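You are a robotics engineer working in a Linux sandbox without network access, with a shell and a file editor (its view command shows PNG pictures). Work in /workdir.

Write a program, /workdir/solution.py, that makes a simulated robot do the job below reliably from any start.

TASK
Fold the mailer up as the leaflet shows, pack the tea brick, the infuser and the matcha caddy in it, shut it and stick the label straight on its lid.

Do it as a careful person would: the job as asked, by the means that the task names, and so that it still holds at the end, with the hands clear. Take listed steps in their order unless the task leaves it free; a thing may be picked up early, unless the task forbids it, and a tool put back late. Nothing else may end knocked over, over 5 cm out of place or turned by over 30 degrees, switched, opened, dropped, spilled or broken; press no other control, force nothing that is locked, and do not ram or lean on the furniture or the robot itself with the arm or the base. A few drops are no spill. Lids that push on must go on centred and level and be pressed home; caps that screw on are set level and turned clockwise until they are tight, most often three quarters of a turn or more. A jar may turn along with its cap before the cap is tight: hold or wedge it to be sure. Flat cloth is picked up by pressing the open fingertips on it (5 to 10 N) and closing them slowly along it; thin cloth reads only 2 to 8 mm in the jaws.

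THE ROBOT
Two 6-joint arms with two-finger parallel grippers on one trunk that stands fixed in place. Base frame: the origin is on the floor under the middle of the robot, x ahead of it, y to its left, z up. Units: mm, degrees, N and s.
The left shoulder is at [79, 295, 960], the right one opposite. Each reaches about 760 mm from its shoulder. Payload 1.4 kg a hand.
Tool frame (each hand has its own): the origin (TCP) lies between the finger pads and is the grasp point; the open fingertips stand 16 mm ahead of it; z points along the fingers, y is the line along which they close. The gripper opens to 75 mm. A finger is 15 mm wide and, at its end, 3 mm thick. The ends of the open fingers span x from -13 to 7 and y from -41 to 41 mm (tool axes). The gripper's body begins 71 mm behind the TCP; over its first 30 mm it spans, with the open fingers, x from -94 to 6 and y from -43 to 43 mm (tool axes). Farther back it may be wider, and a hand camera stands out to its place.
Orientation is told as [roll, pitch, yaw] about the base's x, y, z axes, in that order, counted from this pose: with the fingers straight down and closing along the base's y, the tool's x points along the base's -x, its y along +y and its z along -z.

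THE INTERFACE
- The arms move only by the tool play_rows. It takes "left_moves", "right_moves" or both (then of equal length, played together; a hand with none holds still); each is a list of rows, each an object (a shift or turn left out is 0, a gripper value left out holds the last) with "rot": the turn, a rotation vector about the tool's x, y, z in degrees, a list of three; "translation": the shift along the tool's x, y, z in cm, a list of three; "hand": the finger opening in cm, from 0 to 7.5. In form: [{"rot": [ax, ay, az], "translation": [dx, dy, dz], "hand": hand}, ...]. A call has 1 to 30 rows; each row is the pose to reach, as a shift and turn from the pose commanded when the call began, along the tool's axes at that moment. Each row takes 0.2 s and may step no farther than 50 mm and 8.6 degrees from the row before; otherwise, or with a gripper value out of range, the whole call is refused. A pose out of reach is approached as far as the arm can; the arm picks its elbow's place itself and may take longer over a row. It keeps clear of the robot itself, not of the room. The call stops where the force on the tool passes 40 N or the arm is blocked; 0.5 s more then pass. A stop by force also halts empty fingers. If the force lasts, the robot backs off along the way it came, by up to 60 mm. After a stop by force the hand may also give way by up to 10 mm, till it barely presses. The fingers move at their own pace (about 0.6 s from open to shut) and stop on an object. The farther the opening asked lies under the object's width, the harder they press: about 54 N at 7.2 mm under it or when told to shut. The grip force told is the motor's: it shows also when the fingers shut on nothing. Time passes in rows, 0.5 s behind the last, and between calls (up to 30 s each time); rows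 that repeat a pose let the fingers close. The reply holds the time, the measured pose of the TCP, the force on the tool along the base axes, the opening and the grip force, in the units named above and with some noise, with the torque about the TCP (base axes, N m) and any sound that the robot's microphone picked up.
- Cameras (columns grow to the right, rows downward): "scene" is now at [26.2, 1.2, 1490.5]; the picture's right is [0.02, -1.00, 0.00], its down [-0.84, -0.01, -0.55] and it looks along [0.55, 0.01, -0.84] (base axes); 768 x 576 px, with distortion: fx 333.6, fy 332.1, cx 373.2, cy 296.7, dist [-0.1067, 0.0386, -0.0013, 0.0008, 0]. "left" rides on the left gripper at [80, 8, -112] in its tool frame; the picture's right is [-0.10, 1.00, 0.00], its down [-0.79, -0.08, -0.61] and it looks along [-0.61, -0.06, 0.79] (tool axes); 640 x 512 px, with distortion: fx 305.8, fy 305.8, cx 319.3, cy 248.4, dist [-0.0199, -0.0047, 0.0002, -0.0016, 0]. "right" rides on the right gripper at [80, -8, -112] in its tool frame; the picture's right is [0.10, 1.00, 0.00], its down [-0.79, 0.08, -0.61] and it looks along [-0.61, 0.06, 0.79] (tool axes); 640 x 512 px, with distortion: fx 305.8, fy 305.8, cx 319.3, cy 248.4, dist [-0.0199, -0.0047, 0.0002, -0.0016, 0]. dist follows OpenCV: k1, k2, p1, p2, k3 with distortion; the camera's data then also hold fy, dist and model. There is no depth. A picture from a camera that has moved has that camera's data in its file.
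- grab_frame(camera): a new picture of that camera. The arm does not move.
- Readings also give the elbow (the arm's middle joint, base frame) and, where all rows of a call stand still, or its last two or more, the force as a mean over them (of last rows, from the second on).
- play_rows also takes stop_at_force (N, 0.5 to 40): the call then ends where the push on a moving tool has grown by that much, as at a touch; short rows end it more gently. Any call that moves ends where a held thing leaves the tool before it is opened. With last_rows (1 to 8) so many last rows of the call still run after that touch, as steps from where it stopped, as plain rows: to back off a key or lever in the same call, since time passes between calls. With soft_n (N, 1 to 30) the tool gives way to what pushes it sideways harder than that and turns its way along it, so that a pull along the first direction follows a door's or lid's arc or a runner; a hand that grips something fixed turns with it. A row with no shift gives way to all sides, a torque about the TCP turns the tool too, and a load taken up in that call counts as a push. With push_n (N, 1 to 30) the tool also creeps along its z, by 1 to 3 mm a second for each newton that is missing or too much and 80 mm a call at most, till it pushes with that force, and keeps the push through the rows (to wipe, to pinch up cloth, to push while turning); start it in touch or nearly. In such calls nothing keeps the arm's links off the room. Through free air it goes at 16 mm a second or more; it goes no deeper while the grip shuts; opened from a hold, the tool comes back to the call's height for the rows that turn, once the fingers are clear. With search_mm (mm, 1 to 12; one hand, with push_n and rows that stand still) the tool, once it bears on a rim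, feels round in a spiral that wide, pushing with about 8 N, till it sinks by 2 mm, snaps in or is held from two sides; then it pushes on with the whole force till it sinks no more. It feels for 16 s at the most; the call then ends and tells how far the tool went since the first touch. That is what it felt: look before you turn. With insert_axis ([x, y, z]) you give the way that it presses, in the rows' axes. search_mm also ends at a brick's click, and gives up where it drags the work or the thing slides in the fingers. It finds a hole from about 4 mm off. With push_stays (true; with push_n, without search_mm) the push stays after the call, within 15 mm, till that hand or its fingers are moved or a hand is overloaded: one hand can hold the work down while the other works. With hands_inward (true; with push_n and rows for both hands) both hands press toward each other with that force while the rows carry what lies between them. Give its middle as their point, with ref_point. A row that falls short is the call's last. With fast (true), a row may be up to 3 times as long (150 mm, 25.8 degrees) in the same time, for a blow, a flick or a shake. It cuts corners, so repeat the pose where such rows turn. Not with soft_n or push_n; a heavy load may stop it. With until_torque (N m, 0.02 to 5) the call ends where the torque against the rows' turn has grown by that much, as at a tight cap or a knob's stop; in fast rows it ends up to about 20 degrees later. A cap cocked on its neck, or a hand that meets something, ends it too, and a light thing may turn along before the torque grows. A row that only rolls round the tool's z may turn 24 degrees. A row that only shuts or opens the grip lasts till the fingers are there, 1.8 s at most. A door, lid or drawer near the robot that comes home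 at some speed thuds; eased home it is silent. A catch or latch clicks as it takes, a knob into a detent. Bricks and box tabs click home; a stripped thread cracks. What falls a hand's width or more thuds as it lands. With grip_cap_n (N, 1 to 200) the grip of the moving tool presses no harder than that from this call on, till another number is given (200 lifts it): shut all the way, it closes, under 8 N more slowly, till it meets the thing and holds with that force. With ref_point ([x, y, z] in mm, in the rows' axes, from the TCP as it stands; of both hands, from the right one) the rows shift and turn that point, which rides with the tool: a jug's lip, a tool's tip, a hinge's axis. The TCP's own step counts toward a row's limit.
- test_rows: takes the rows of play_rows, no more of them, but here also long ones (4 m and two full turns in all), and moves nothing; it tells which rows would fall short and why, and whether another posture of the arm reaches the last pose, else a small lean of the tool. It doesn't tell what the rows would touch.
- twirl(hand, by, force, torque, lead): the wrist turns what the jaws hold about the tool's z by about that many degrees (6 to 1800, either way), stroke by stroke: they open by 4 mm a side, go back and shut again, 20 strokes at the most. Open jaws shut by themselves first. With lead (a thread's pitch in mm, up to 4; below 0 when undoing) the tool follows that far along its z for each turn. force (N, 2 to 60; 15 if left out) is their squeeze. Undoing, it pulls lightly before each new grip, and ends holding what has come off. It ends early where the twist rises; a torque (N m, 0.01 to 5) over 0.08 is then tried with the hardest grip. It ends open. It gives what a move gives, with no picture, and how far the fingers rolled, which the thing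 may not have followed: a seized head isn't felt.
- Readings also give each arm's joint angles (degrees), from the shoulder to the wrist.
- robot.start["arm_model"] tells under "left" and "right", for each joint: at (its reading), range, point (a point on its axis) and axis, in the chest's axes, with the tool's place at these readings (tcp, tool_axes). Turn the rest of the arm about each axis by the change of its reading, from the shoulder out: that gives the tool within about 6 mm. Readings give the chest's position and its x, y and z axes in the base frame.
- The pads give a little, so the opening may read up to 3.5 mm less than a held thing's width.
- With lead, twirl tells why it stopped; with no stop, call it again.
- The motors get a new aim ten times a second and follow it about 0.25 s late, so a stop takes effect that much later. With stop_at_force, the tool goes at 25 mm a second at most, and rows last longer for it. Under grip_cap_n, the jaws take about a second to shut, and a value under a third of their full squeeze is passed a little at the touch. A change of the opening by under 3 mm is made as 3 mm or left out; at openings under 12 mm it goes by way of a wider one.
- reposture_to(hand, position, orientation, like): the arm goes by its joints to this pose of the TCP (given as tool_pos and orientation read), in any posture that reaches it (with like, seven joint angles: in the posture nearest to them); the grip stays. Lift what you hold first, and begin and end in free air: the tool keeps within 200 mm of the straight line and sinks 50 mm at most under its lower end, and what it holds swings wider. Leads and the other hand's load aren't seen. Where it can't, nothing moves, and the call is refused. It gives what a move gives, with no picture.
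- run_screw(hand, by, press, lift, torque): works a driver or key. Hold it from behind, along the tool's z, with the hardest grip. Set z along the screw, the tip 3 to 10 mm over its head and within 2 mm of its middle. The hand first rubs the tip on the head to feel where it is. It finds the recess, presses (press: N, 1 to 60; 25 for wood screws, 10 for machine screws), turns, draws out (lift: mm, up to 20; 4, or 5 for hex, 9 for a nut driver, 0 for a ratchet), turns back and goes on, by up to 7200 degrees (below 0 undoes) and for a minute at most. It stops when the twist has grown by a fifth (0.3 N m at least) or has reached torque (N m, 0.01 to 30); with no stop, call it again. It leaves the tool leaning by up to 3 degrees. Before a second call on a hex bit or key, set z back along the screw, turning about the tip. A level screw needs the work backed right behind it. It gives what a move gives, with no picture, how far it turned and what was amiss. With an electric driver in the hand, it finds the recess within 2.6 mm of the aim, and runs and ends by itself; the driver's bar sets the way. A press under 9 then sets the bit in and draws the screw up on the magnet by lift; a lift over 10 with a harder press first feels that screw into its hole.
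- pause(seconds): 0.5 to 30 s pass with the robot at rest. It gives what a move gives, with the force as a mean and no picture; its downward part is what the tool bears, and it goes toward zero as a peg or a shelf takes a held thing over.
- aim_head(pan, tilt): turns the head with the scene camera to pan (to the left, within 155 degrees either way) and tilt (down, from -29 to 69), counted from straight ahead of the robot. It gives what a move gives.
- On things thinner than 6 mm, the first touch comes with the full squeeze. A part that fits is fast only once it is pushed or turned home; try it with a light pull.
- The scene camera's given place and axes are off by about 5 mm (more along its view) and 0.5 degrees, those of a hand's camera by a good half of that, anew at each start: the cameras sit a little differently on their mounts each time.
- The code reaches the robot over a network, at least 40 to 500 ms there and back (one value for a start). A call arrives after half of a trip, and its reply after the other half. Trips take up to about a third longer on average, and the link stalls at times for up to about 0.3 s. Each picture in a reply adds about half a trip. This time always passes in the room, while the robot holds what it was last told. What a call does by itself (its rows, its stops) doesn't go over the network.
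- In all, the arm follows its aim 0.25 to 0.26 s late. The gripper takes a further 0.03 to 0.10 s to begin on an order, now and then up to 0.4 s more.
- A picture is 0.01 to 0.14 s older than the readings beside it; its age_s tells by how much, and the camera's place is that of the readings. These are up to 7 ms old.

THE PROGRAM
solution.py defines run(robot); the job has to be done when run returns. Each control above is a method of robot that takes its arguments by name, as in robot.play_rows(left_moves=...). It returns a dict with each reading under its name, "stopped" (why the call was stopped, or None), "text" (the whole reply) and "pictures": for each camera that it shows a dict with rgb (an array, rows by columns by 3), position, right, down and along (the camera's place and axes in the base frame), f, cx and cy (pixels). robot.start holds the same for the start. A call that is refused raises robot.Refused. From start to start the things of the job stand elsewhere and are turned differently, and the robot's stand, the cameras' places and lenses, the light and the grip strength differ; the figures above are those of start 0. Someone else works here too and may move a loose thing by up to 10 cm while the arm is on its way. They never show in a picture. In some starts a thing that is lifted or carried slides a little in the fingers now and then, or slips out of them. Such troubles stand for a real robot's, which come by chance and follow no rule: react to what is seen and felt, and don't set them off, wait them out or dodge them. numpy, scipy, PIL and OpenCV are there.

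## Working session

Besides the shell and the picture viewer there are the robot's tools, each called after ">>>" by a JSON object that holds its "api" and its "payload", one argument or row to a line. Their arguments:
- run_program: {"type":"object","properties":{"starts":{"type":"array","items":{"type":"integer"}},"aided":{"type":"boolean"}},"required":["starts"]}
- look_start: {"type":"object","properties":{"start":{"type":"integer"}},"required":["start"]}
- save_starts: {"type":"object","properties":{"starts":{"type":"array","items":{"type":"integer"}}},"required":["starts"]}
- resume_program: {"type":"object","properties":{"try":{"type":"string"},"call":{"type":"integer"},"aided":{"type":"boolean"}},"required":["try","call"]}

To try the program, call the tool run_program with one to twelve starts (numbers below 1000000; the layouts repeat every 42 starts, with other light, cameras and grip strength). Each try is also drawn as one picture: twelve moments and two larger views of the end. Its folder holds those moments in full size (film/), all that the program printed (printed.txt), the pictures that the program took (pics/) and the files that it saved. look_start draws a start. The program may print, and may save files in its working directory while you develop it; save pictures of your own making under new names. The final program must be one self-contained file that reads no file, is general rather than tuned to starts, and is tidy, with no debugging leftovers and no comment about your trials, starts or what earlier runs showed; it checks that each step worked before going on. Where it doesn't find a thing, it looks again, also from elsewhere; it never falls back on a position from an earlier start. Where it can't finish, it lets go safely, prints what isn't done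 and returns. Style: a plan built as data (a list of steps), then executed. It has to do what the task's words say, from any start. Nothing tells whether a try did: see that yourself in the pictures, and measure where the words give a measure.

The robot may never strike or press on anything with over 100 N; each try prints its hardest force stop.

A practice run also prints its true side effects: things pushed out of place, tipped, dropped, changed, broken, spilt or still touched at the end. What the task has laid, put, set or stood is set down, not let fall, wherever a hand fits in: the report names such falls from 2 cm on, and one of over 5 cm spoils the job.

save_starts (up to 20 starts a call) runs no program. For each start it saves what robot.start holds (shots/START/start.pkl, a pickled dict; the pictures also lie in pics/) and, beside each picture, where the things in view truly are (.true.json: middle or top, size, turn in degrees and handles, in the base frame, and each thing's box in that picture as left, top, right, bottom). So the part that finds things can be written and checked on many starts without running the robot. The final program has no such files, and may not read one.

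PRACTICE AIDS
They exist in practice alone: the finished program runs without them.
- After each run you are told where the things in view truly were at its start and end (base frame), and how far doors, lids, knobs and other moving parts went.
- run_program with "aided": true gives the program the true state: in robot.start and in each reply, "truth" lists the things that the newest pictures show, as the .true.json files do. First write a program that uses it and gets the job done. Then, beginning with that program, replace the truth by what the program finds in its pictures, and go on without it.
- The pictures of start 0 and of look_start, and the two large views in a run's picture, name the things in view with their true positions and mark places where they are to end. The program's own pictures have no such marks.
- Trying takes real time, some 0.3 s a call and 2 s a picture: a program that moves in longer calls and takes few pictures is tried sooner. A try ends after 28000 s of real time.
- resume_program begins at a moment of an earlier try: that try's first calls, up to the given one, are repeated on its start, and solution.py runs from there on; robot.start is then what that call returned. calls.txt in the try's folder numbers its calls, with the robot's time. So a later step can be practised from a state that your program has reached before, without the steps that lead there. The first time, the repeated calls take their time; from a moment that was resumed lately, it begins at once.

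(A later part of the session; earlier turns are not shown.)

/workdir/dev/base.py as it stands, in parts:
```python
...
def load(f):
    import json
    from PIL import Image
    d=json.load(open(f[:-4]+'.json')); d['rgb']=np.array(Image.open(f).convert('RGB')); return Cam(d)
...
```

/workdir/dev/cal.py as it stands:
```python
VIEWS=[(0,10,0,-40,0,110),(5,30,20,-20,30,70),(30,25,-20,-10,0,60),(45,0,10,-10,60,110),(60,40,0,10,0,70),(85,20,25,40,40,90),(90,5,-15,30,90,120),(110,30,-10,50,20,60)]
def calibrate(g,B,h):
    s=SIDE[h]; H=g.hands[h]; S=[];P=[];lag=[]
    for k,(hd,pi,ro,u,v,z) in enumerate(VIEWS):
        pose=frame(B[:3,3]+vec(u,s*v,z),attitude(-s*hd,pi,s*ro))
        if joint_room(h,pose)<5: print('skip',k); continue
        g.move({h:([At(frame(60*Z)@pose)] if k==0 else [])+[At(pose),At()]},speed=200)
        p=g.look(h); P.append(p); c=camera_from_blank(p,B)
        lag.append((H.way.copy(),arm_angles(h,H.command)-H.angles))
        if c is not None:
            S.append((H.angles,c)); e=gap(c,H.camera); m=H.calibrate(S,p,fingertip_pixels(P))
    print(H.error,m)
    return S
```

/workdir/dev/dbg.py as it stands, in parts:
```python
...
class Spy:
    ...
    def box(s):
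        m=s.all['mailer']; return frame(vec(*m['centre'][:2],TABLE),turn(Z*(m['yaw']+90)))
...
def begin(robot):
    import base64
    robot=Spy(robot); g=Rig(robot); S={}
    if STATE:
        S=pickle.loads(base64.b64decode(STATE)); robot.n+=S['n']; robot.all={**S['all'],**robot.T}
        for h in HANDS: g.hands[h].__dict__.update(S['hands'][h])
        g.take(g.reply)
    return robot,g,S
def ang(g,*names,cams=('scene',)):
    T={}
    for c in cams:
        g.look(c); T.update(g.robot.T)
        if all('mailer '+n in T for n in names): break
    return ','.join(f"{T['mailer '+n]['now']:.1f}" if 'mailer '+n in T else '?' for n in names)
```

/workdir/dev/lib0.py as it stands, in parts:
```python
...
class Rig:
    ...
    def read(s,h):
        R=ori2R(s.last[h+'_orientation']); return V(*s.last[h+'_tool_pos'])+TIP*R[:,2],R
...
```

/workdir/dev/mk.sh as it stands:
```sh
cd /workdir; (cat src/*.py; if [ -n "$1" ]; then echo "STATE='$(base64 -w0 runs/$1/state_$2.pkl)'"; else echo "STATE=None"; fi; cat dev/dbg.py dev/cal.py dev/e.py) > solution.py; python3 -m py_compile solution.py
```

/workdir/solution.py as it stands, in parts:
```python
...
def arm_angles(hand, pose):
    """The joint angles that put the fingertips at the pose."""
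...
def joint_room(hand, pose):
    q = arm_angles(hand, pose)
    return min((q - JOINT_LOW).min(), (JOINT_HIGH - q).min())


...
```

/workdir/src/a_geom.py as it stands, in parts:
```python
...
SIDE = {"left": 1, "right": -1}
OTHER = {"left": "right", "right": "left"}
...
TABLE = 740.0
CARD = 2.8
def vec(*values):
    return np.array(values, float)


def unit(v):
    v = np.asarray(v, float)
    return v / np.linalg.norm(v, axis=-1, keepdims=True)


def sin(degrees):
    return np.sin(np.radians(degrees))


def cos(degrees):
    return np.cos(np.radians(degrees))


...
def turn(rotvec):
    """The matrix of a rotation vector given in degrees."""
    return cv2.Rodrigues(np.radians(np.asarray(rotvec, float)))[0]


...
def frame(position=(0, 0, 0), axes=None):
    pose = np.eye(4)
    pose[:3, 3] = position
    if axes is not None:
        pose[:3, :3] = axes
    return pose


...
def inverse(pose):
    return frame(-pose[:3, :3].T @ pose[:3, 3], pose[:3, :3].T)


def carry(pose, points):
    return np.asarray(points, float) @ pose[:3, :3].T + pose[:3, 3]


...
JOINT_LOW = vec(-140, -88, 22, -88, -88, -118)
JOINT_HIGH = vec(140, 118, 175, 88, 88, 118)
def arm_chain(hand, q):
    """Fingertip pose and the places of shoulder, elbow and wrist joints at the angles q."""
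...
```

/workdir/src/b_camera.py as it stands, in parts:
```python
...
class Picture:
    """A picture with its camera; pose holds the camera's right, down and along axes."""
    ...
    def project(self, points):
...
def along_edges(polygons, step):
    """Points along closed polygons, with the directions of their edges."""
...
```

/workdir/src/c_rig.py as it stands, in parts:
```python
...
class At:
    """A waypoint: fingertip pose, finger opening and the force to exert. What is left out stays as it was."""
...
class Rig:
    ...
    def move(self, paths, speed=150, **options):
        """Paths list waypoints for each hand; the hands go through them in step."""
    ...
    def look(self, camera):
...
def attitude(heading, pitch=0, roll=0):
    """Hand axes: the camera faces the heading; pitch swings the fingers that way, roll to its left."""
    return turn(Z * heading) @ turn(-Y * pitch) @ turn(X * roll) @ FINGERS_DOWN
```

View /tmp/a.png

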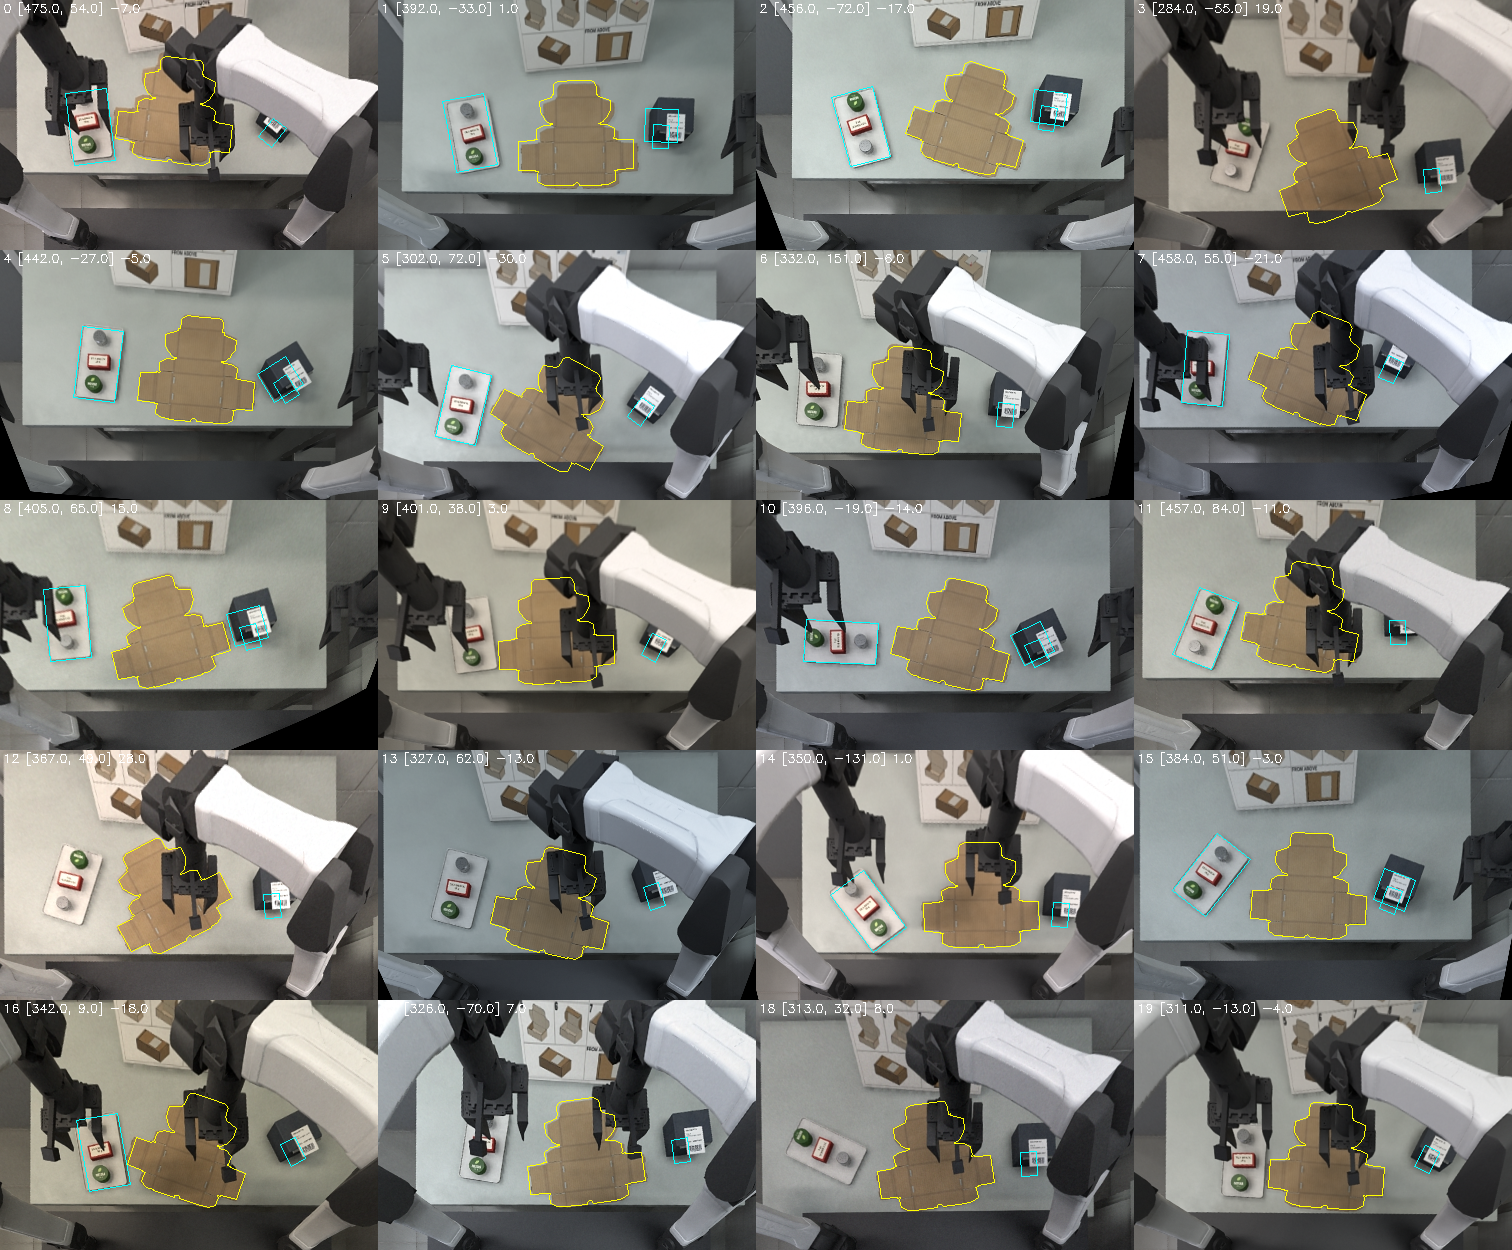

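```bash
cd /workdir; cat > dev/e.py <<'EOF'
def run(robot):
    robot,g,S=begin(robot); L,R=g.hands['left'],g.hands['right']; out=[]
    cam=frame(vec(360,190,960),attitude(-90,52))
    g.move(dict(left=[At(cam,75)],right=[At(frame(vec(360,-60,900),attitude(0)))]))
    for hd,grip,pos in ((0,75,(340,60,950)),(90,75,(360,40,950)),(90,0,(360,40,950)),(90,35,(360,40,950)),(-60,0,(360,30,950)),(0,0,(360,120,1000))):
        g.move(dict(right=[At(frame(vec(*pos),attitude(hd)),grip),At(rows=4)]))
        p=g.look('left'); out.append((p.__dict__,R.pose,R.opening))
    pickle.dump(out,open('hand.pkl','wb'))
EOF
sh dev/mk.sh 006_start1 31
```

```text
(no output)
```

>>> {"api": "resume_program", "payload": {
  "try": "006_start1",
  "call": 31,
  "aided": true
}}

```text
start 1: the program crashed; ended at 54 s after 2 calls; force stops 0; side effects: none; picture: runs/017_start1/film.png
truly, at the start (base frame, mm): mailer middle [392.0, -33.0, 741.0], turned -89.0 degrees; tea brick middle [466.0, 345.0, 755.0], turned -75.0 degrees; mailer inside top [396.0, -33.0, 743.0], turned -89.0 degrees; infuser middle [546.0, 365.0, 757.0], turned -79.0 degrees; matcha caddy middle [386.0, 338.0, 757.0], turned -79.0 degrees; label middle [458.0, -340.0, 815.0], turned -92.0 degrees; label feeder middle [498.0, -341.0, 777.0], turned -92.0 degrees; mailer right inner wall middle [396.0, -215.0, 741.0], turned to 0.0 degrees (shut 90.0, open 0.0); mailer right wall top middle [395.0, -185.0, 741.0], turned to 0.0 degrees (shut 90.0, open 0.0); order tray middle [470.0, 349.0, 744.0], turned -79.0 degrees; mailer right front ear middle [313.0, -149.0, 741.0], turned to -0.0 degrees (shut 90.0, open 0.0); mailer right outer wall middle [395.0, -154.0, 741.0], turned to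 -0.0 degrees (shut 90.0, open 0.0); mailer right back ear middle [476.0, -146.0, 741.0], turned to 0.0 degrees (shut 90.0, open 0.0); mailer front wall middle [309.0, -35.0, 741.0], turned to 0.0 degrees (shut 90.0, open 0.0)
truly, at the end (base frame, mm): mailer middle [392.0, -33.0, 741.0], turned -89.0 degrees; tea brick middle [466.0, 345.0, 755.0], turned -75.0 degrees; mailer inside top [396.0, -33.0, 743.0], turned -89.0 degrees; infuser middle [546.0, 365.0, 757.0], turned -79.0 degrees; matcha caddy middle [386.0, 338.0, 757.0], turned -79.0 degrees; label middle [458.0, -340.0, 815.0], turned -92.0 degrees; mailer left front ear middle [308.0, 79.0, 741.0], turned to -0.0 degrees (shut 90.0, open 0.0); mailer front wall middle [309.0, -35.0, 741.0], turned to 0.0 degrees (shut 90.0, open 0.0); mailer left outer wall middle [389.0, 88.0, 741.0], turned to -0.0 degrees (shut 90.0, open 0.0); mailer left wall top middle [388.0, 119.0, 741.0], turned to 0.0 degrees (shut 90.0, open 0.0); mailer left inner wall middle [388.0, 149.0, 741.0], turned to 0.0 degrees (shut 90.0, open 0.0); mailer left back ear middle [471.0, 83.0, 741.0], turned to 0.0 degrees (shut 90.0, open 0.0); mailer back wall middle [475.0, -31.0, 741.0], turned to -0.0 degrees (shut 90.0, open 0.0); mailer right front ear middle [313.0, -149.0, 741.0], turned to -0.0 degrees (shut 90.0, open 0.0); mailer right outer wall middle [395.0, -154.0, 741.0], turned to -0.0 degrees (shut 90.0, open 0.0); order tray middle [470.0, 349.0, 744.0], turned -79.0 degrees
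truly, parts that move: mailer right inner wall turns from 90 (shut) to 0 (open) degrees: 0 at the start, 0 to 0 on the way, 0 at the end; mailer right wall top turns from 90 (shut) to 0 (open) degrees: 0 at the start, 0 to 0 on the way, 0 at the end; mailer right front ear turns from 90 (shut) to 0 (open) degrees: -0 at the start, -0 to -0 on the way, -0 at the end; mailer right outer wall turns from 90 (shut) to 0 (open) degrees: -0 at the start, -0 to -0 on the way, -0 at the end; mailer right back ear turns from 90 (shut) to 0 (open) degrees: 0 at the start, 0 to 0 on the way, 0 at the end; mailer front wall turns from 90 (shut) to 0 (open) degrees: 0 at the start, 0 to 0 on the way, 0 at the end; mailer left inner wall turns from 90 (shut) to 0 (open) degrees: 0 at the start, 0 to 0 on the way, 0 at the end; mailer left wall top turns from 90 (shut) to 0 (open) degrees: 0 at the start, 0 to 0 on the way, 0 at the end
   NOTE 33 ['right hand out of reach, approached as far as the arm can: row 4 (row 4: joint 4 at its end (1 is at the shoulder); short by 8.0 mm and 0.0 degrees)']
Traceback (most recent call last):
  File "solution.py", line 526, in run
    g.move(dict(right=[At(frame(vec(*pos),attitude(hd)),grip),At(rows=4)]))
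    ~~~~~~^^^^^^^^^^^^^^^^^^^^^^^^^^^^^^^^^^^^^^^^^^^^^^^^^^^^^^^^^^^^^^^^^
  File "solution.py", line 424, in move
    self.play({name: some[first:first + 30] for name, some in rows.items()}, options)
    ~~~~~~~~~^^^^^^^^^^^^^^^^^^^^^^^^^^^^^^^^^^^^^^^^^^^^^^^^^^^^^^^^^^^^^^^^^^^^^^^^
  File "solution.py", line 452, in play
    raise Trouble(self.reply["stopped"] or [l for l in self.reply["text"].split("\n") if "out of reach" in l][0])
<run_path>.Trouble: right hand out of reach, approached as far as the arm can: row 4 (row 4: joint 4 at its end (1 is at the shoulder); short by 8.0 mm and 0.0 degrees)
```

```bash
cd /workdir; cat > dev/e.py <<'EOF'
def run(robot):
    robot,g,S=begin(robot); L,R=g.hands['left'],g.hands['right']; out=[]
    cam=frame(vec(360,170,800),attitude(-90,66))
    g.move(dict(left=[At(cam,75)],right=[At(frame(vec(360,-60,850),attitude(0)))]))
    for hd,grip,pos in ((0,75,(340,90,890)),(90,75,(360,60,890)),(90,0,(360,60,890)),(90,35,(360,60,890)),(-45,0,(360,40,890)),(0,0,(340,110,890))):
        p=frame(vec(*pos),attitude(hd)); print(joint_room('right',p))
        if joint_room('right',p)<3: continue
        g.move(dict(right=[At(p,grip),At(rows=4)]))
        p=g.look('left'); out.append((p.__dict__,R.pose,R.opening))
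    pickle.dump(out,open('hand.pkl','wb'))
EOF
sh dev/mk.sh 006_start1 31; python3 - <<'EOF'
exec(open('/workdir/solution.py').read())
print(joint_room('left',frame(vec(360,170,800),attitude(-90,66))))
for hd,grip,pos in ((0,75,(340,90,890)),(90,75,(360,60,890)),(-45,0,(360,40,890)),(0,0,(340,110,890))): print(arm_angles('right',frame(vec(*pos),attitude(hd))))
EOF
```

```text
19.313265268296504
[ 50.3  73.    5.7 101.3   0.   50.3]
[ 53.4  70.2  11.2  98.6   0.  -36.6]
[43.  43.2 62.  74.8  0.  88. ]
[ 51.7  84.9 -17.4 112.5   0.   51.7]
```

```bash
cd /workdir; sed -i 's/vec(360,170,800)/vec(330,70,790)/; s/vec(360,-60,850)/vec(330,-160,850)/; s/for hd,grip,pos in .*/for hd,grip,pos in ((0,75,(310,-30,880)),(90,75,(330,-70,880)),(90,0,(330,-70,880)),(90,35,(330,-70,880)),(-45,0,(330,-80,880)),(0,0,(310,0,880))):/' dev/e.py; sh dev/mk.sh 006_start1 31
```

```text
(no output)
```

>>> {"api": "resume_program", "payload": {
  "try": "006_start1",
  "call": 31,
  "aided": true
}}

```text
start 1: the program ran to its end; ended at 72 s after 13 calls; force stops 0; side effects: none; picture: runs/018_start1/film.png
truly, at the start (base frame, mm): mailer middle [392.0, -33.0, 741.0], turned -89.0 degrees; tea brick middle [466.0, 345.0, 755.0], turned -75.0 degrees; mailer inside top [396.0, -33.0, 743.0], turned -89.0 degrees; infuser middle [546.0, 365.0, 757.0], turned -79.0 degrees; matcha caddy middle [386.0, 338.0, 757.0], turned -79.0 degrees; label middle [458.0, -340.0, 815.0], turned -92.0 degrees; label feeder middle [498.0, -341.0, 777.0], turned -92.0 degrees; mailer right inner wall middle [396.0, -215.0, 741.0], turned to 0.0 degrees (shut 90.0, open 0.0); mailer right wall top middle [395.0, -185.0, 741.0], turned to 0.0 degrees (shut 90.0, open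 0.0); order tray middle [470.0, 349.0, 744.0], turned -79.0 degrees; mailer right front ear middle [313.0, -149.0, 741.0], turned to -0.0 degrees (shut 90.0, open 0.0); mailer right outer wall middle [395.0, -154.0, 741.0], turned to -0.0 degrees (shut 90.0, open 0.0); mailer right back ear middle [476.0, -146.0, 741.0], turned to 0.0 degrees (shut 90.0, open 0.0); mailer front wall middle [309.0, -35.0, 741.0], turned to 0.0 degrees (shut 90.0, open 0.0)
truly, at the end (base frame, mm): mailer middle [392.0, -33.0, 741.0], turned -89.0 degrees; tea brick middle [466.0, 345.0, 755.0], turned -75.0 degrees; mailer inside top [396.0, -33.0, 743.0], turned -89.0 degrees; infuser middle [546.0, 365.0, 757.0], turned -79.0 degrees; matcha caddy middle [386.0, 338.0, 757.0], turned -79.0 degrees; label middle [458.0, -340.0, 815.0], turned -92.0 degrees; mailer left front ear middle [308.0, 79.0, 741.0], turned to -0.0 degrees (shut 90.0, open 0.0); mailer left outer wall middle [389.0, 88.0, 741.0], turned to -0.0 degrees (shut 90.0, open 0.0); mailer left wall top middle [388.0, 119.0, 741.0], turned to 0.0 degrees (shut 90.0, open 0.0); mailer left inner wall middle [388.0, 149.0, 741.0], turned to 0.0 degrees (shut 90.0, open 0.0); mailer front wall middle [309.0, -35.0, 741.0], turned to 0.0 degrees (shut 90.0, open 0.0); mailer left back ear middle [471.0, 83.0, 741.0], turned to 0.0 degrees (shut 90.0, open 0.0); mailer back wall middle [475.0, -31.0, 741.0], turned to -0.0 degrees (shut 90.0, open 0.0); mailer right front ear middle [313.0, -149.0, 741.0], turned to -0.0 degrees (shut 90.0, open 0.0); mailer left lid wing middle [555.0, 73.0, 741.0], turned to 0.0 degrees (shut 90.0, open 0.0); mailer right outer wall middle [395.0, -154.0, 741.0], turned to -0.0 degrees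 (shut 90.0, open 0.0)
truly, parts that move: mailer right inner wall turns from 90 (shut) to 0 (open) degrees: 0 at the start, 0 to 0 on the way, 0 at the end; mailer right wall top turns from 90 (shut) to 0 (open) degrees: 0 at the start, 0 to 0 on the way, 0 at the end; mailer right front ear turns from 90 (shut) to 0 (open) degrees: -0 at the start, -0 to -0 on the way, -0 at the end; mailer right outer wall turns from 90 (shut) to 0 (open) degrees: -0 at the start, -0 to -0 on the way, -0 at the end; mailer right back ear turns from 90 (shut) to 0 (open) degrees: 0 at the start, 0 to 0 on the way, 0 at the end; mailer front wall turns from 90 (shut) to 0 (open) degrees: 0 at the start, 0 to 0 on the way, 0 at the end; mailer left inner wall turns from 90 (shut) to 0 (open) degrees: 0 at the start, 0 to 0 on the way, 0 at the end; mailer left wall top turns from 90 (shut) to 0 (open) degrees: 0 at the start, 0 to 0 on the way, 0 at the end
23.68385416109595
25.316007814491293
25.316007814491293
25.316007814491293
28.02774284003209
20.937441939674102
```

```bash
cd /workdir; cat > dev/model.py <<'EOF'
from scipy.spatial import ConvexHull
import itertools
def boxpts(x,y,z): return np.array(list(itertools.product(x,y,z)),float)
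def cyl(c,ax,r,l0,l1,n=12):
    ax=unit(ax); a=unit(np.cross(ax,(0.3,0.5,0.81))); b=np.cross(ax,a); t=np.arange(n)*360/n
    ring=r*(np.outer(cos(t),a)+np.outer(sin(t),b)); return np.vstack([c+ring+l*ax for l in (l0,l1)])
FING=np.vstack([boxpts((-2,6),(0,2.5),(0,)),boxpts((-13,7),(0,4),(-10,)),boxpts((-76,3),(0,22),(-70,))])
def hand_parts(h,grip):
    s=SIDE[h]
    return dict(fa=FING+(0,grip/2,0),fb=(FING+(0,grip/2,0))*(1,-1,1),
      slide=boxpts((-86,3),(-max(grip/2+22,40),max(grip/2+22,40)),(-72,-84)),body=boxpts((-92,4),(-43,43),(-87,-110)),
      motor=cyl(vec(-44,0,0),Z,31,-110,-212),cam=boxpts((66,96),(8*s-14,8*s+14),(-122,-154)),stalk=np.vstack([boxpts((80,),(8*s-5,8*s+5),(-135,-145)),boxpts((-20,),(-5,5),(-135,-145))]))
EOF
cat > dev/t10.py <<'EOF'
import pickle
for f in ('src/a_geom.py','src/b_camera.py','dev/model.py'): exec(open(f).read())
ims=[]
for d,pose,op in pickle.load(open('runs/018_start1/hand.pkl','rb')):
    p=Picture.__new__(Picture); p.__dict__=d
    im=np.uint8(255*(p.rgb/255)**0.55); im=cv2.resize(im,None,fx=2,fy=2,interpolation=cv2.INTER_CUBIC)
    for k,v in hand_parts('right',op).items():
        q=p.project(carry(pose,v))*2+0.5; cv2.polylines(im,[cv2.convexHull(np.int32(q))],True,(255,255,0))
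    ims.append(im[::-1,::-1][60:760,340:940])
cv2.imwrite('/tmp/a.png',np.vstack([np.hstack(ims[:3]),np.hstack(ims[3:])])[...,::-1])
EOF
python3 dev/t10.py
```

```text
(no output)
```

View /tmp/a.png

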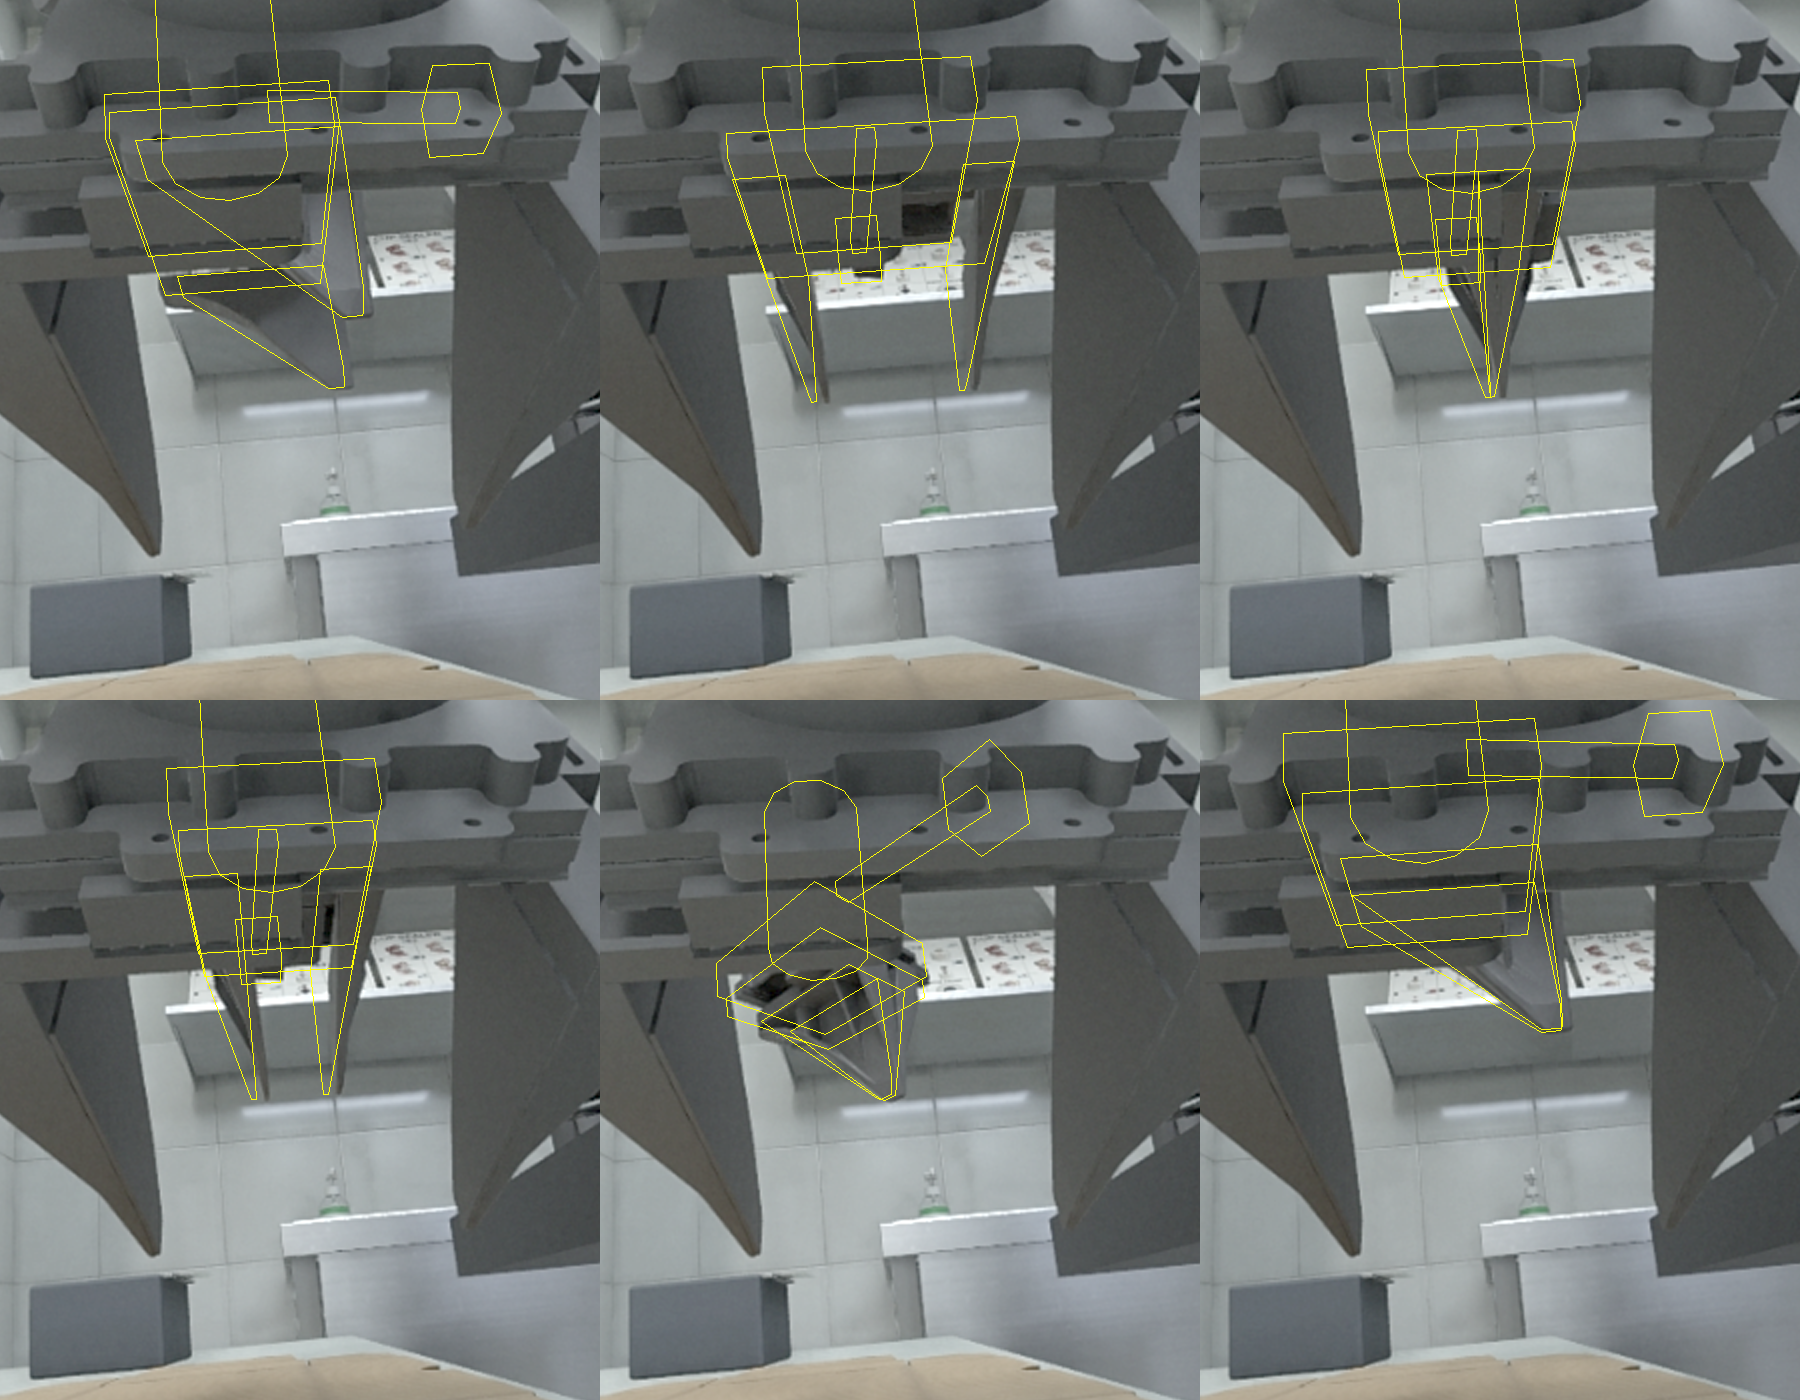

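```bash
cd /workdir; cat > src/b2_card.py <<'EOF'


# ---------------------------------------------------------------- the mailer
# Its frame: u toward the lid, v to the left, z up from the table, origin under the middle of the base.


def both_sides(half):
    return half + [(u, -v) for u, v in half[::-1] if v]


def panel_table():
    """name: (parent, a point on the crease, the way out from the crease, outline), all on the flat blank."""
    table = {
        "base": (None, None, None, both_sides([(-55.5, 93.3), (55.5, 93.3)])),
        "front": ("base", (-55.5, 0), (-1, 0),
                  both_sides([(-99.5, 0), (-101, 5.5), (-105, 9.3), (-110, 11), (-110, 90), (-55.5, 90)])),
        "back": ("base", (55.5, 0), (1, 0), both_sides([(55.5, 90), (110.4, 90)])),
        "lid": ("back", (110.4, 0), (1, 0), both_sides([(110.4, 82.6), (218, 82.6)])),
        "tuck": ("lid", (218, 0), (1, 0),
                 both_sides([(218, 77), (245, 77), (253.4, 75.3), (260.6, 70.6), (265.3, 63.4), (267, 55)]))}
    for side, s in SIDE.items():
        ear = [(59, 90), (59, 136), (62.5, 140), (92.7, 140), (106.5, 116.5), (108, 90)]
        for name, parent, crease, outline in (
                ("front ear", "front", 90, [(-u, v) for u, v in ear[::-1]]),
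                ("back ear", "back", 90, ear),
                ("outer", "base", 93.3, [(-56.7, 93.3), (-56.7, 148.3), (56.7, 148.3), (56.7, 93.3)]),
                ("top", side + " outer", 148.3, [(-53.3, 148.3), (-53, 155.1), (53, 155.1), (53.3, 148.3)]),
                ("inner", side + " top", 155.1, [(-53, 155.1), (-50.5, 207), (50.5, 207), (53, 155.1)]),
                ("wing", "lid", 82.6, [(113.3, 82.6), (115, 91), (120, 99.5), (126, 106.3), (133, 111.7),
                                       (145, 119.5), (158.5, 127), (195, 127), (210, 82.6)])):
            table[f"{side} {name}"] = (parent, (0, s * crease), (0, s), [(u, s * v) for u, v in outline[::s]])
    return table


PANELS = panel_table()


def panel_pose(name, folds):
    """Carries points of the flat blank to where the folds (name: degrees) put that panel."""
    parent, crease, way, _ = PANELS[name]
    if parent is None:
        return np.eye(4)
    pivot = vec(*crease, CARD / 2)
    axes = turn(vec(way[1], -way[0], 0) * folds.get(name, 0))
    return panel_pose(parent, folds) @ frame(pivot - axes @ pivot, axes)
EOF
cat >> dev/model.py <<'EOF'
def _samples(poly):
    poly=np.array(poly,float); e=along_edges([poly],4)[0]; lo,hi=poly.min(0),poly.max(0)
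    G=np.stack(np.meshgrid(np.arange(lo[0]+3,hi[0],7),np.arange(lo[1]+3,hi[1],7)),-1).reshape(-1,2)
    G=G[[cv2.pointPolygonTest(np.float32(poly),tuple(map(float,g)),False)>0 for g in G]]
    P=np.vstack([poly,e,G]); return np.c_[P,np.full(len(P),1.4)]
PSAMP={k:_samples(v[3]) for k,v in PANELS.items()}
import functools
@functools.lru_cache(None)
def hulls(h,grip):
    out={}
    for k,v in hand_parts(h,grip).items():
        c=ConvexHull(v); E=np.unique(np.round(c.equations,4),axis=0)
        pts=np.vstack([v]+[v[a]+np.outer((0.25,.5,.75),v[b]-v[a]) for s in c.simplices for a,b in ((s[0],s[1]),(s[1],s[2]),(s[0],s[2])) if np.linalg.norm(v[a]-v[b])>35])
        out[k]=(E,np.unique(np.round(pts,1),axis=0))
    return out
def to_hand(h,grip,pose,pts):
    L=carry(inverse(pose),pts); return {k:(L@E[:,:3].T+E[:,3]).max(1).min() for k,(E,_) in hulls(h,round(grip)).items()}
def arm_spheres(h,pose):
    q=arm_angles(h,pose); _,(sh,el,cu,wr,mo)=arm_chain(h,q)
    S=[(cu,48),(wr,33),(wr+0.8*(mo-wr),38),((cu+wr)/2+0.5*(mo-wr),35)]+[(cu+t*(el-cu),38) for t in (.2,.4,.6,.8,1)]
    return np.array([s[0] for s in S]),np.array([s[1] for s in S])
def box_sd(P,lo,hi):
    d=np.maximum(vec(*lo)-P,P-vec(*hi)); return np.linalg.norm(np.maximum(d,0),axis=1)+np.minimum(d.max(1),0)
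def clear(h,pose,grip,B,folds=None,other=None,feeder=250):
    """world pose; returns dict of clearances"""
    H=hulls(h,round(grip)); body=carry(pose,np.vstack([p for k,(E,p) in H.items() if k[0]!='f'])); C,r=arm_spheres(h,pose); o={}
    q=arm_angles(h,pose); m=np.minimum(q-JOINT_LOW,JOINT_HIGH-q); o['J%d'%(m.argmin()+1)]=m.min()
    o['table']=min(body[:,2].min(),(C[:,2]-r).min())-TABLE
    P=np.vstack([body,C[:4]]); R=np.r_[np.zeros(len(body)),r[:4]]
    o['plate']=(box_sd(P,(-200,-400,800),(165,400,862))-R).min()-9
    y=B[1,3]; o['feeder']=(box_sd(P,(260,y-feeder-170,700),(620,y-feeder,817))-R).min()
    o['tray']=(box_sd(P,(220,y+245,700),(660,y+520,770))-R).min()
    if folds is not None:
        for k in PANELS:
            d=to_hand(h,grip,pose,carry(B@panel_pose(k,folds),PSAMP[k])); p=min(d,key=d.get); o[k+'/'+p]=d[p]-1.4
    if other is not None:
        op,og=other; oh=OTHER[h]; C2,r2=arm_spheres(oh,op)
        d=[(np.linalg.norm(C[:,None]-C2,axis=2)-r[:,None]-r2).min()]
        for (a,ag,ap),(b,bg,bp,c,rr) in (((h,grip,pose),(oh,og,op,C2,r2)),((oh,og,op),(h,grip,pose,C,r))):
            A=carry(ap,np.vstack([p for E,p in hulls(a,round(ag)).values()]))
            d.append(min(to_hand(b,bg,bp,A).values())); d.append((np.linalg.norm(A[:,None]-c,axis=2)-rr).min())
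        o['arm']=min(d)
    return o
def brief(o,lim=10): return ' '.join(f'{k}={v:.0f}' for k,v in sorted(o.items(),key=lambda t:t[1]) if v<lim)
EOF
cat > dev/all.py <<'EOF'
import glob,pickle,sys,json
for f in sorted(glob.glob('/workdir/src/*.py'))+['/workdir/dev/model.py']: exec(compile(open(f).read(),f,'exec'))
np.set_printoptions(precision=1,suppress=True,linewidth=170)
EOF
mv src/b2_card.py src/ab_card.py; mv src/a_geom.py src/aa_geom.py
cat > dev/t11.py <<'EOF'
exec(open('dev/all.py').read())
def earpose(wall,w,e,phi,flip,sg):
    F=panel_pose(f'left {wall} ear',{wall:w,f'left {wall} ear':e})
    z=-vec(sg*sin(phi),cos(phi),0); y=Z*flip
    return F@frame(vec(sg*84,108,1.4),np.column_stack([np.cross(y,z),y,z]))
for wall,sg,x0 in (('back',1,370),('back',1,340),('front',-1,430)):
 for y0 in (-130,0,150):
  for phi in (15,25,35):
   for flip in (1,-1):
    B=frame(vec(x0,y0,TABLE)); row=[]
    for w in (0,30,60,90,120,150,165):
        best=max((min(clear('left',B@earpose(wall,w,e,phi,flip,sg),3,B).items(),key=lambda t:t[1])[::-1]+(e,)) for e in range(-30,61,10))
        row.append(best)
    if min(b[0] for b in row)>-8: print(wall,x0,y0,phi,flip,' '.join(f'{b[1][:2]}{b[0]:.0f}@{b[2]}' for b in row))
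EOF
python3 dev/t11.py
```

```text
back 340 0 25 -1 J46@50 J458@60 J339@60 ta-6@60 tr-6@-20 J67@-20 J6-5@-30
front 430 -130 25 1 J61@50 J622@30 J612@40 ta-6@40 tr-2@-30 tr25@-30 ta23@-30
front 430 -130 35 1 pl-6@60 J626@30 tr29@30 tr9@40 tr22@-30 J538@-30 ta18@-30
front 430 150 35 -1 pl5@60 J350@60 J427@50 tr-6@30 tr7@-30 J62@-30 J6-3@-30
```

```bash
cd /workdir; cat > dev/t11.py <<'EOF'
exec(open('dev/all.py').read())
B=frame(vec(392,-33,TABLE))
P=lambda u,v,z,R,off=(6,0,0): B@frame(vec(u,v,z),R)@frame(-vec(*off))
for hold in ((15,-30),(15,-10),(0,-30),(35,0)):
  for v in (20,35):
    o=P(*hold,3,attitude(90,45))
    for th in (0,50):
        R=turn(-Y*(12+th/2))@attitude(-90); p=P(-55.5-54.5*cos(th),v,54.5*sin(th),R,(2,-37.5,0))
        print(hold,v,th,R[:,1],brief(clear('left',p,75,B,dict(front=th),(o,75)),20))
EOF
python3 dev/t11.py
```

```text
(15, -30) 20 0 [1.  0.  0.2] arm=-8 front/fb=-1 base/fa=11
(15, -30) 20 50 [0.8 0.  0.6] arm=-3 front/fb=-1
(15, -30) 35 0 [1.  0.  0.2] arm=-7 front/fb=-1 base/fa=11
(15, -30) 35 50 [0.8 0.  0.6] front/fb=-1 arm=7
(15, -10) 20 0 [1.  0.  0.2] arm=-6 front/fb=-1 base/fa=11
(15, -10) 20 50 [0.8 0.  0.6] arm=-6 front/fb=-1
(15, -10) 35 0 [1.  0.  0.2] arm=-8 front/fb=-1 base/fa=11
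(15, -10) 35 50 [0.8 0.  0.6] arm=-4 front/fb=-1
(0, -30) 20 0 [1.  0.  0.2] arm=-10 front/fb=-1 base/fa=11
(0, -30) 20 50 [0.8 0.  0.6] arm=-5 front/fb=-1
(0, -30) 35 0 [1.  0.  0.2] arm=-8 front/fb=-1 base/fa=11
(0, -30) 35 50 [0.8 0.  0.6] front/fb=-1 arm=2
(35, 0) 20 0 [1.  0.  0.2] front/fb=-1 arm=4 base/fa=11
(35, 0) 20 50 [0.8 0.  0.6] front/fb=-1 arm=9
(35, 0) 35 0 [1.  0.  0.2] front/fb=-1 arm=5 base/fa=11
(35, 0) 35 50 [0.8 0.  0.6] front/fb=-1 arm=11
```

```bash
cd /workdir; cat > dev/e.py <<'EOF'
def run(robot):
    robot,g,S=begin(robot); H=g.hands['left']
    P=lambda p,R,off,grip=None,push=None,**k: At(B@frame(vec(*p),R)@frame(-vec(*off)),grip,push,**k)
    for name,edge,way,hd,cap,N in (('front wall',(-110,40),(-1,0),-90,10,22),('left lid wing',(170,127),(0,1),0,8,20),('left inner wall',(0,207),(0,1),0,8,20),('back wall',(107.2,105),(1,0),-90,12,25)):
        g.look('scene'); B=robot.box(); way=vec(*way,0); ax=np.cross(way,Z); R0=attitude(hd); s=-np.sign(R0[:,1]@way)
        A=vec(*edge,2.8)-way*69; R=lambda a:turn(ax*(a-2.3))@R0
        def rep(tag):
            a=ang(g,name,*(['left wall top'] if 'inner' in name else ['left back ear'] if 'back' in name else []),cams=('left','scene')); I=inverse(B)
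            print(robot.n,name,tag,carry(I@H.pose,[(2,s*H.opening/2,0),(2,-s*H.opening/2,0)]).ravel(),H.force,H.opening,g.reply['left_gripper_force'],a)
        print([round(joint_room('left',P(A,R(a),(2,s*37.5,0)).pose)) for a in (0,25,50)])
        if joint_room('left',P(A,R(0),(2,s*37.5,0)).pose)<3: continue
        g.move(dict(left=[P(A+70*Z,R(0),(2,s*37.5,0),75),P(A+10*Z,R(0),(2,s*37.5,0))]))
        g.move(dict(left=[P(A,R(0),(2,s*37.5,0)),At(push=-N*Z)]),speed=20); rep('down')
        g.move(dict(left=[P(A,R(0),(2,s*34.5,0),55,rows=6)]),grip_cap_n=cap); rep('shut')
        for a in (10,25,50):
            w=P(A,R(a),(2,s*H.opening/2,0),35)
            if joint_room('left',w.pose)<3: break
            g.move(dict(left=[w])); rep(a)
        g.move(dict(left=[At(grip=75,rows=3),At(push=0),At(frame(60*Z)@H.goal)]),grip_cap_n=200); rep('free')
EOF
sh dev/mk.sh 006_start1 31
```

```text
(no output)
```

>>> {"api": "resume_program", "payload": {
  "try": "006_start1",
  "call": 31,
  "aided": true
}}

```text
start 1: the program ran to its end; ended at 97 s after 39 calls; force stops 0; side effects: none; picture: runs/019_start1/film.png
truly, at the start (base frame, mm): mailer middle [392.0, -33.0, 741.0], turned -89.0 degrees; tea brick middle [466.0, 345.0, 755.0], turned -75.0 degrees; mailer inside top [396.0, -33.0, 743.0], turned -89.0 degrees; infuser middle [546.0, 365.0, 757.0], turned -79.0 degrees; matcha caddy middle [386.0, 338.0, 757.0], turned -79.0 degrees; label middle [458.0, -340.0, 815.0], turned -92.0 degrees; label feeder middle [498.0, -341.0, 777.0], turned -92.0 degrees; mailer right inner wall middle [396.0, -215.0, 741.0], turned to 0.0 degrees (shut 90.0, open 0.0); mailer right wall top middle [395.0, -185.0, 741.0], turned to 0.0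 degrees (shut 90.0, open 0.0); order tray middle [470.0, 349.0, 744.0], turned -79.0 degrees; mailer right front ear middle [313.0, -149.0, 741.0], turned to -0.0 degrees (shut 90.0, open 0.0); mailer right outer wall middle [395.0, -154.0, 741.0], turned to -0.0 degrees (shut 90.0, open 0.0); mailer right back ear middle [476.0, -146.0, 741.0], turned to 0.0 degrees (shut 90.0, open 0.0); mailer front wall middle [309.0, -35.0, 741.0], turned to 0.0 degrees (shut 90.0, open 0.0)
truly, at the end (base frame, mm): mailer middle [392.0, -31.0, 742.0], turned -89.0 degrees; mailer inside top [396.0, -31.0, 743.0], turned -89.0 degrees; matcha caddy middle [386.0, 338.0, 757.0], turned -79.0 degrees; label middle [458.0, -340.0, 815.0], turned -92.0 degrees; mailer left outer wall middle [390.0, 90.0, 742.0], turned to 0.0 degrees (shut 90.0, open 0.0); mailer left back ear middle [472.0, 85.0, 742.0], turned to 1.0 degrees (shut 90.0, open 0.0); mailer left wall top middle [389.0, 121.0, 742.0], turned to 1.1 degrees (shut 90.0, open 0.0); mailer left inner wall middle [389.0, 152.0, 742.0], turned to -1.0 degrees (shut 90.0, open 0.0); mailer left front ear middle [309.0, 82.0, 746.0], turned to 0.0 degrees (shut 90.0, open 0.0); mailer back wall middle [475.0, -29.0, 742.0], turned to 0.1 degrees (shut 90.0, open 0.0); mailer left lid wing middle [556.0, 75.0, 742.0], turned to 0.2 degrees (shut 90.0, open 0.0); mailer front wall middle [310.0, -32.0, 746.0], turned to 9.4 degrees (shut 90.0, open 0.0); mailer lid middle [557.0, -27.0, 742.0], turned to -0.1 degrees (shut 90.0, open 0.0); mailer right inner wall middle [396.0, -213.0, 742.0], turned to -0.0 degrees (shut 90.0, open 0.0); label feeder middle [498.0, -341.0, 777.0], turned -92.0 degrees; mailer right wall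 top middle [395.0, -182.0, 742.0], turned to -0.0 degrees (shut 90.0, open 0.0)
truly, parts that move: mailer right inner wall turns from 90 (shut) to 0 (open) degrees: 0 at the start, 0 to 0 on the way, -0 at the end; mailer right wall top turns from 90 (shut) to 0 (open) degrees: 0 at the start, 0 to 0 on the way, -0 at the end; mailer right front ear turns from 90 (shut) to 0 (open) degrees: -0 at the start, -0 to -0 on the way, 0 at the end; mailer right outer wall turns from 90 (shut) to 0 (open) degrees: -0 at the start, -0 to 0.1 on the way, 0.1 at the end; mailer right back ear turns from 90 (shut) to 0 (open) degrees: 0 at the start, 0 to 0 on the way, -0 at the end; mailer front wall turns from 90 (shut) to 0 (open) degrees: 0 at the start, 0 to 29.4 on the way, 9.4 at the end; mailer left inner wall turns from 90 (shut) to 0 (open) degrees: 0 at the start, -1 to 14.9 on the way, -1 at the end; mailer left wall top turns from 90 (shut) to 0 (open) degrees: 0 at the start, 0 to 14.3 on the way, 1.1 at the end
[48, 16, -65]
35 front wall down [ -44.5   40.3   -1.8 -119.2   40.7   -4.1] [ 0.4  0.9 23.1] 74.8 0.1 0.0
37 front wall shut [ -46.7   41.9   -1.6 -113.2   42.1   -3.7] [-2.5 -0.6 21.8] 66.5 7.9 0.2
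39 front wall 10 [ -47.3   42.1   -1.3 -111.2   42.3    6.9] [-4.3 -2.7 21.4] 64.4 12.9 11.7
41 front wall 25 [ -47.5   42.    -0.4 -103.5   42.1   22.5] [-3.8 -2.3 19.9] 60.5 8.7 29.4
43 front wall free [ -36.5   39.    61.5 -104.9   38.9   91.2] [-3.5  3.7 -1.3] 74.6 0.1 9.4
[-93, -188, -353]
[51, 27, -11]
48 left inner wall down [ -2.4 139.   -1.3  -2.2 213.5  -3.6] [ 2.1 -1.3 20.5] 74.5 0.1 0.0,0.2
50 left inner wall shut [ -2.8 141.2  -1.   -2.7 207.4  -3. ] [-0.9  2.1 18.1] 66.3 7.8 -0.0,0.7
52 left inner wall 10 [ -2.3 140.6  -0.7  -2.3 206.1   7.5] [-2.2  4.6 20.2] 66.0 5.4 5.7,5.9
54 left inner wall 25 [ -1.3 142.9   0.   -1.5 198.7  23.3] [-2.   4.8 20.1] 60.5 6.1 14.9,14.3
56 left inner wall free [  2.1 135.8  61.7   2.4 204.6  91.7] [ 1.   0.7 -2.4] 75.0 0.1 -1.0,1.1
[29, 66, 55]
60 back wall down [ 36.3 104.   -3.  110.8 104.1  -6.5] [-3.4  0.4 24.4] 74.6 0.1 0.0,0.0
62 back wall shut [ 36.8 103.4  -2.8 106.5 103.   -5.8] [ 7.6 -3.7 20.4] 69.7 12.4 0.3,0.1
64 back wall 10 [ 33.9 103.8  -2.8 102.6 103.6   4. ] [ 7.2 -2.1 22. ] 69.0 9.0 10.4,8.8
66 back wall 25 [ 33.  105.9  -3.6  73.4 106.1   9.7] [ 3.1 -2.4 20.2] 42.5 0.1 0.1,1.0
68 back wall 50 [ 31.9 105.   -5.7  56.4 104.7  17.9] [ 3.6 -2.8 23.5] 34.0 0.1 0.1,1.0
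70 back wall free [ 29.4 110.8  52.2  79.3 110.1 108.2] [ 2.2 -1.8 -3.6] 75.0 0.1 0.1,1.0
```

```bash
cd /workdir; cat > dev/t11.py <<'EOF'
exec(open('dev/all.py').read())
def wingpose(w,e,phi,flip,l=0):
    F=panel_pose('left wing',{'back':w,'left wing':e,'lid':l})
    z=-vec(sin(phi),cos(phi),0); y=Z*flip
    return F@frame(vec(178,103,1.4),np.column_stack([np.cross(y,z),y,z]))
for x0 in (340,370,400):
  for phi in (-15,0,15,30):
   for flip in (1,-1):
    for y0 in (-130,0,150):
     B=frame(vec(x0,y0,TABLE)); row=[]
     for w in (25,60,90,120,150,165):
        best=max((min(min(clear('left',B@wingpose(w,e,phi,flip),3,B).items(),key=lambda t:t[1])[::-1],(12,'ok'))+(-abs(e),e)) for e in range(-30,51,10))
        row.append(best)
     if min(b[0] for b in row[:-1])>0: print(x0,y0,phi,flip,' '.join(f'{b[1][:2]}:{b[0]:.0f}@{b[3]}' for b in row))
EOF
python3 dev/t11.py
```

```text
340 150 15 1 J4:1@20 ok:12@20 ok:12@10 J4:11@-10 ok:12@-20 pl:-11@-30
340 -130 15 -1 ok:12@20 ok:12@0 ok:12@0 ok:12@0 ok:12@-30 pl:-6@-30
340 0 15 -1 ok:12@20 ok:12@10 ok:12@0 ok:12@0 pl:2@-10 J6:-8@-30
370 -130 15 -1 ok:12@20 ok:12@0 ok:12@0 ok:12@0 ok:12@-20 ok:12@-30
370 0 15 -1 ok:12@30 ok:12@10 ok:12@0 ok:12@0 J3:10@-10 pl:-4@-20
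400 0 15 -1 ok:12@50 ok:12@10 ok:12@0 ok:12@0 ok:12@-10 J6:-5@-20
```

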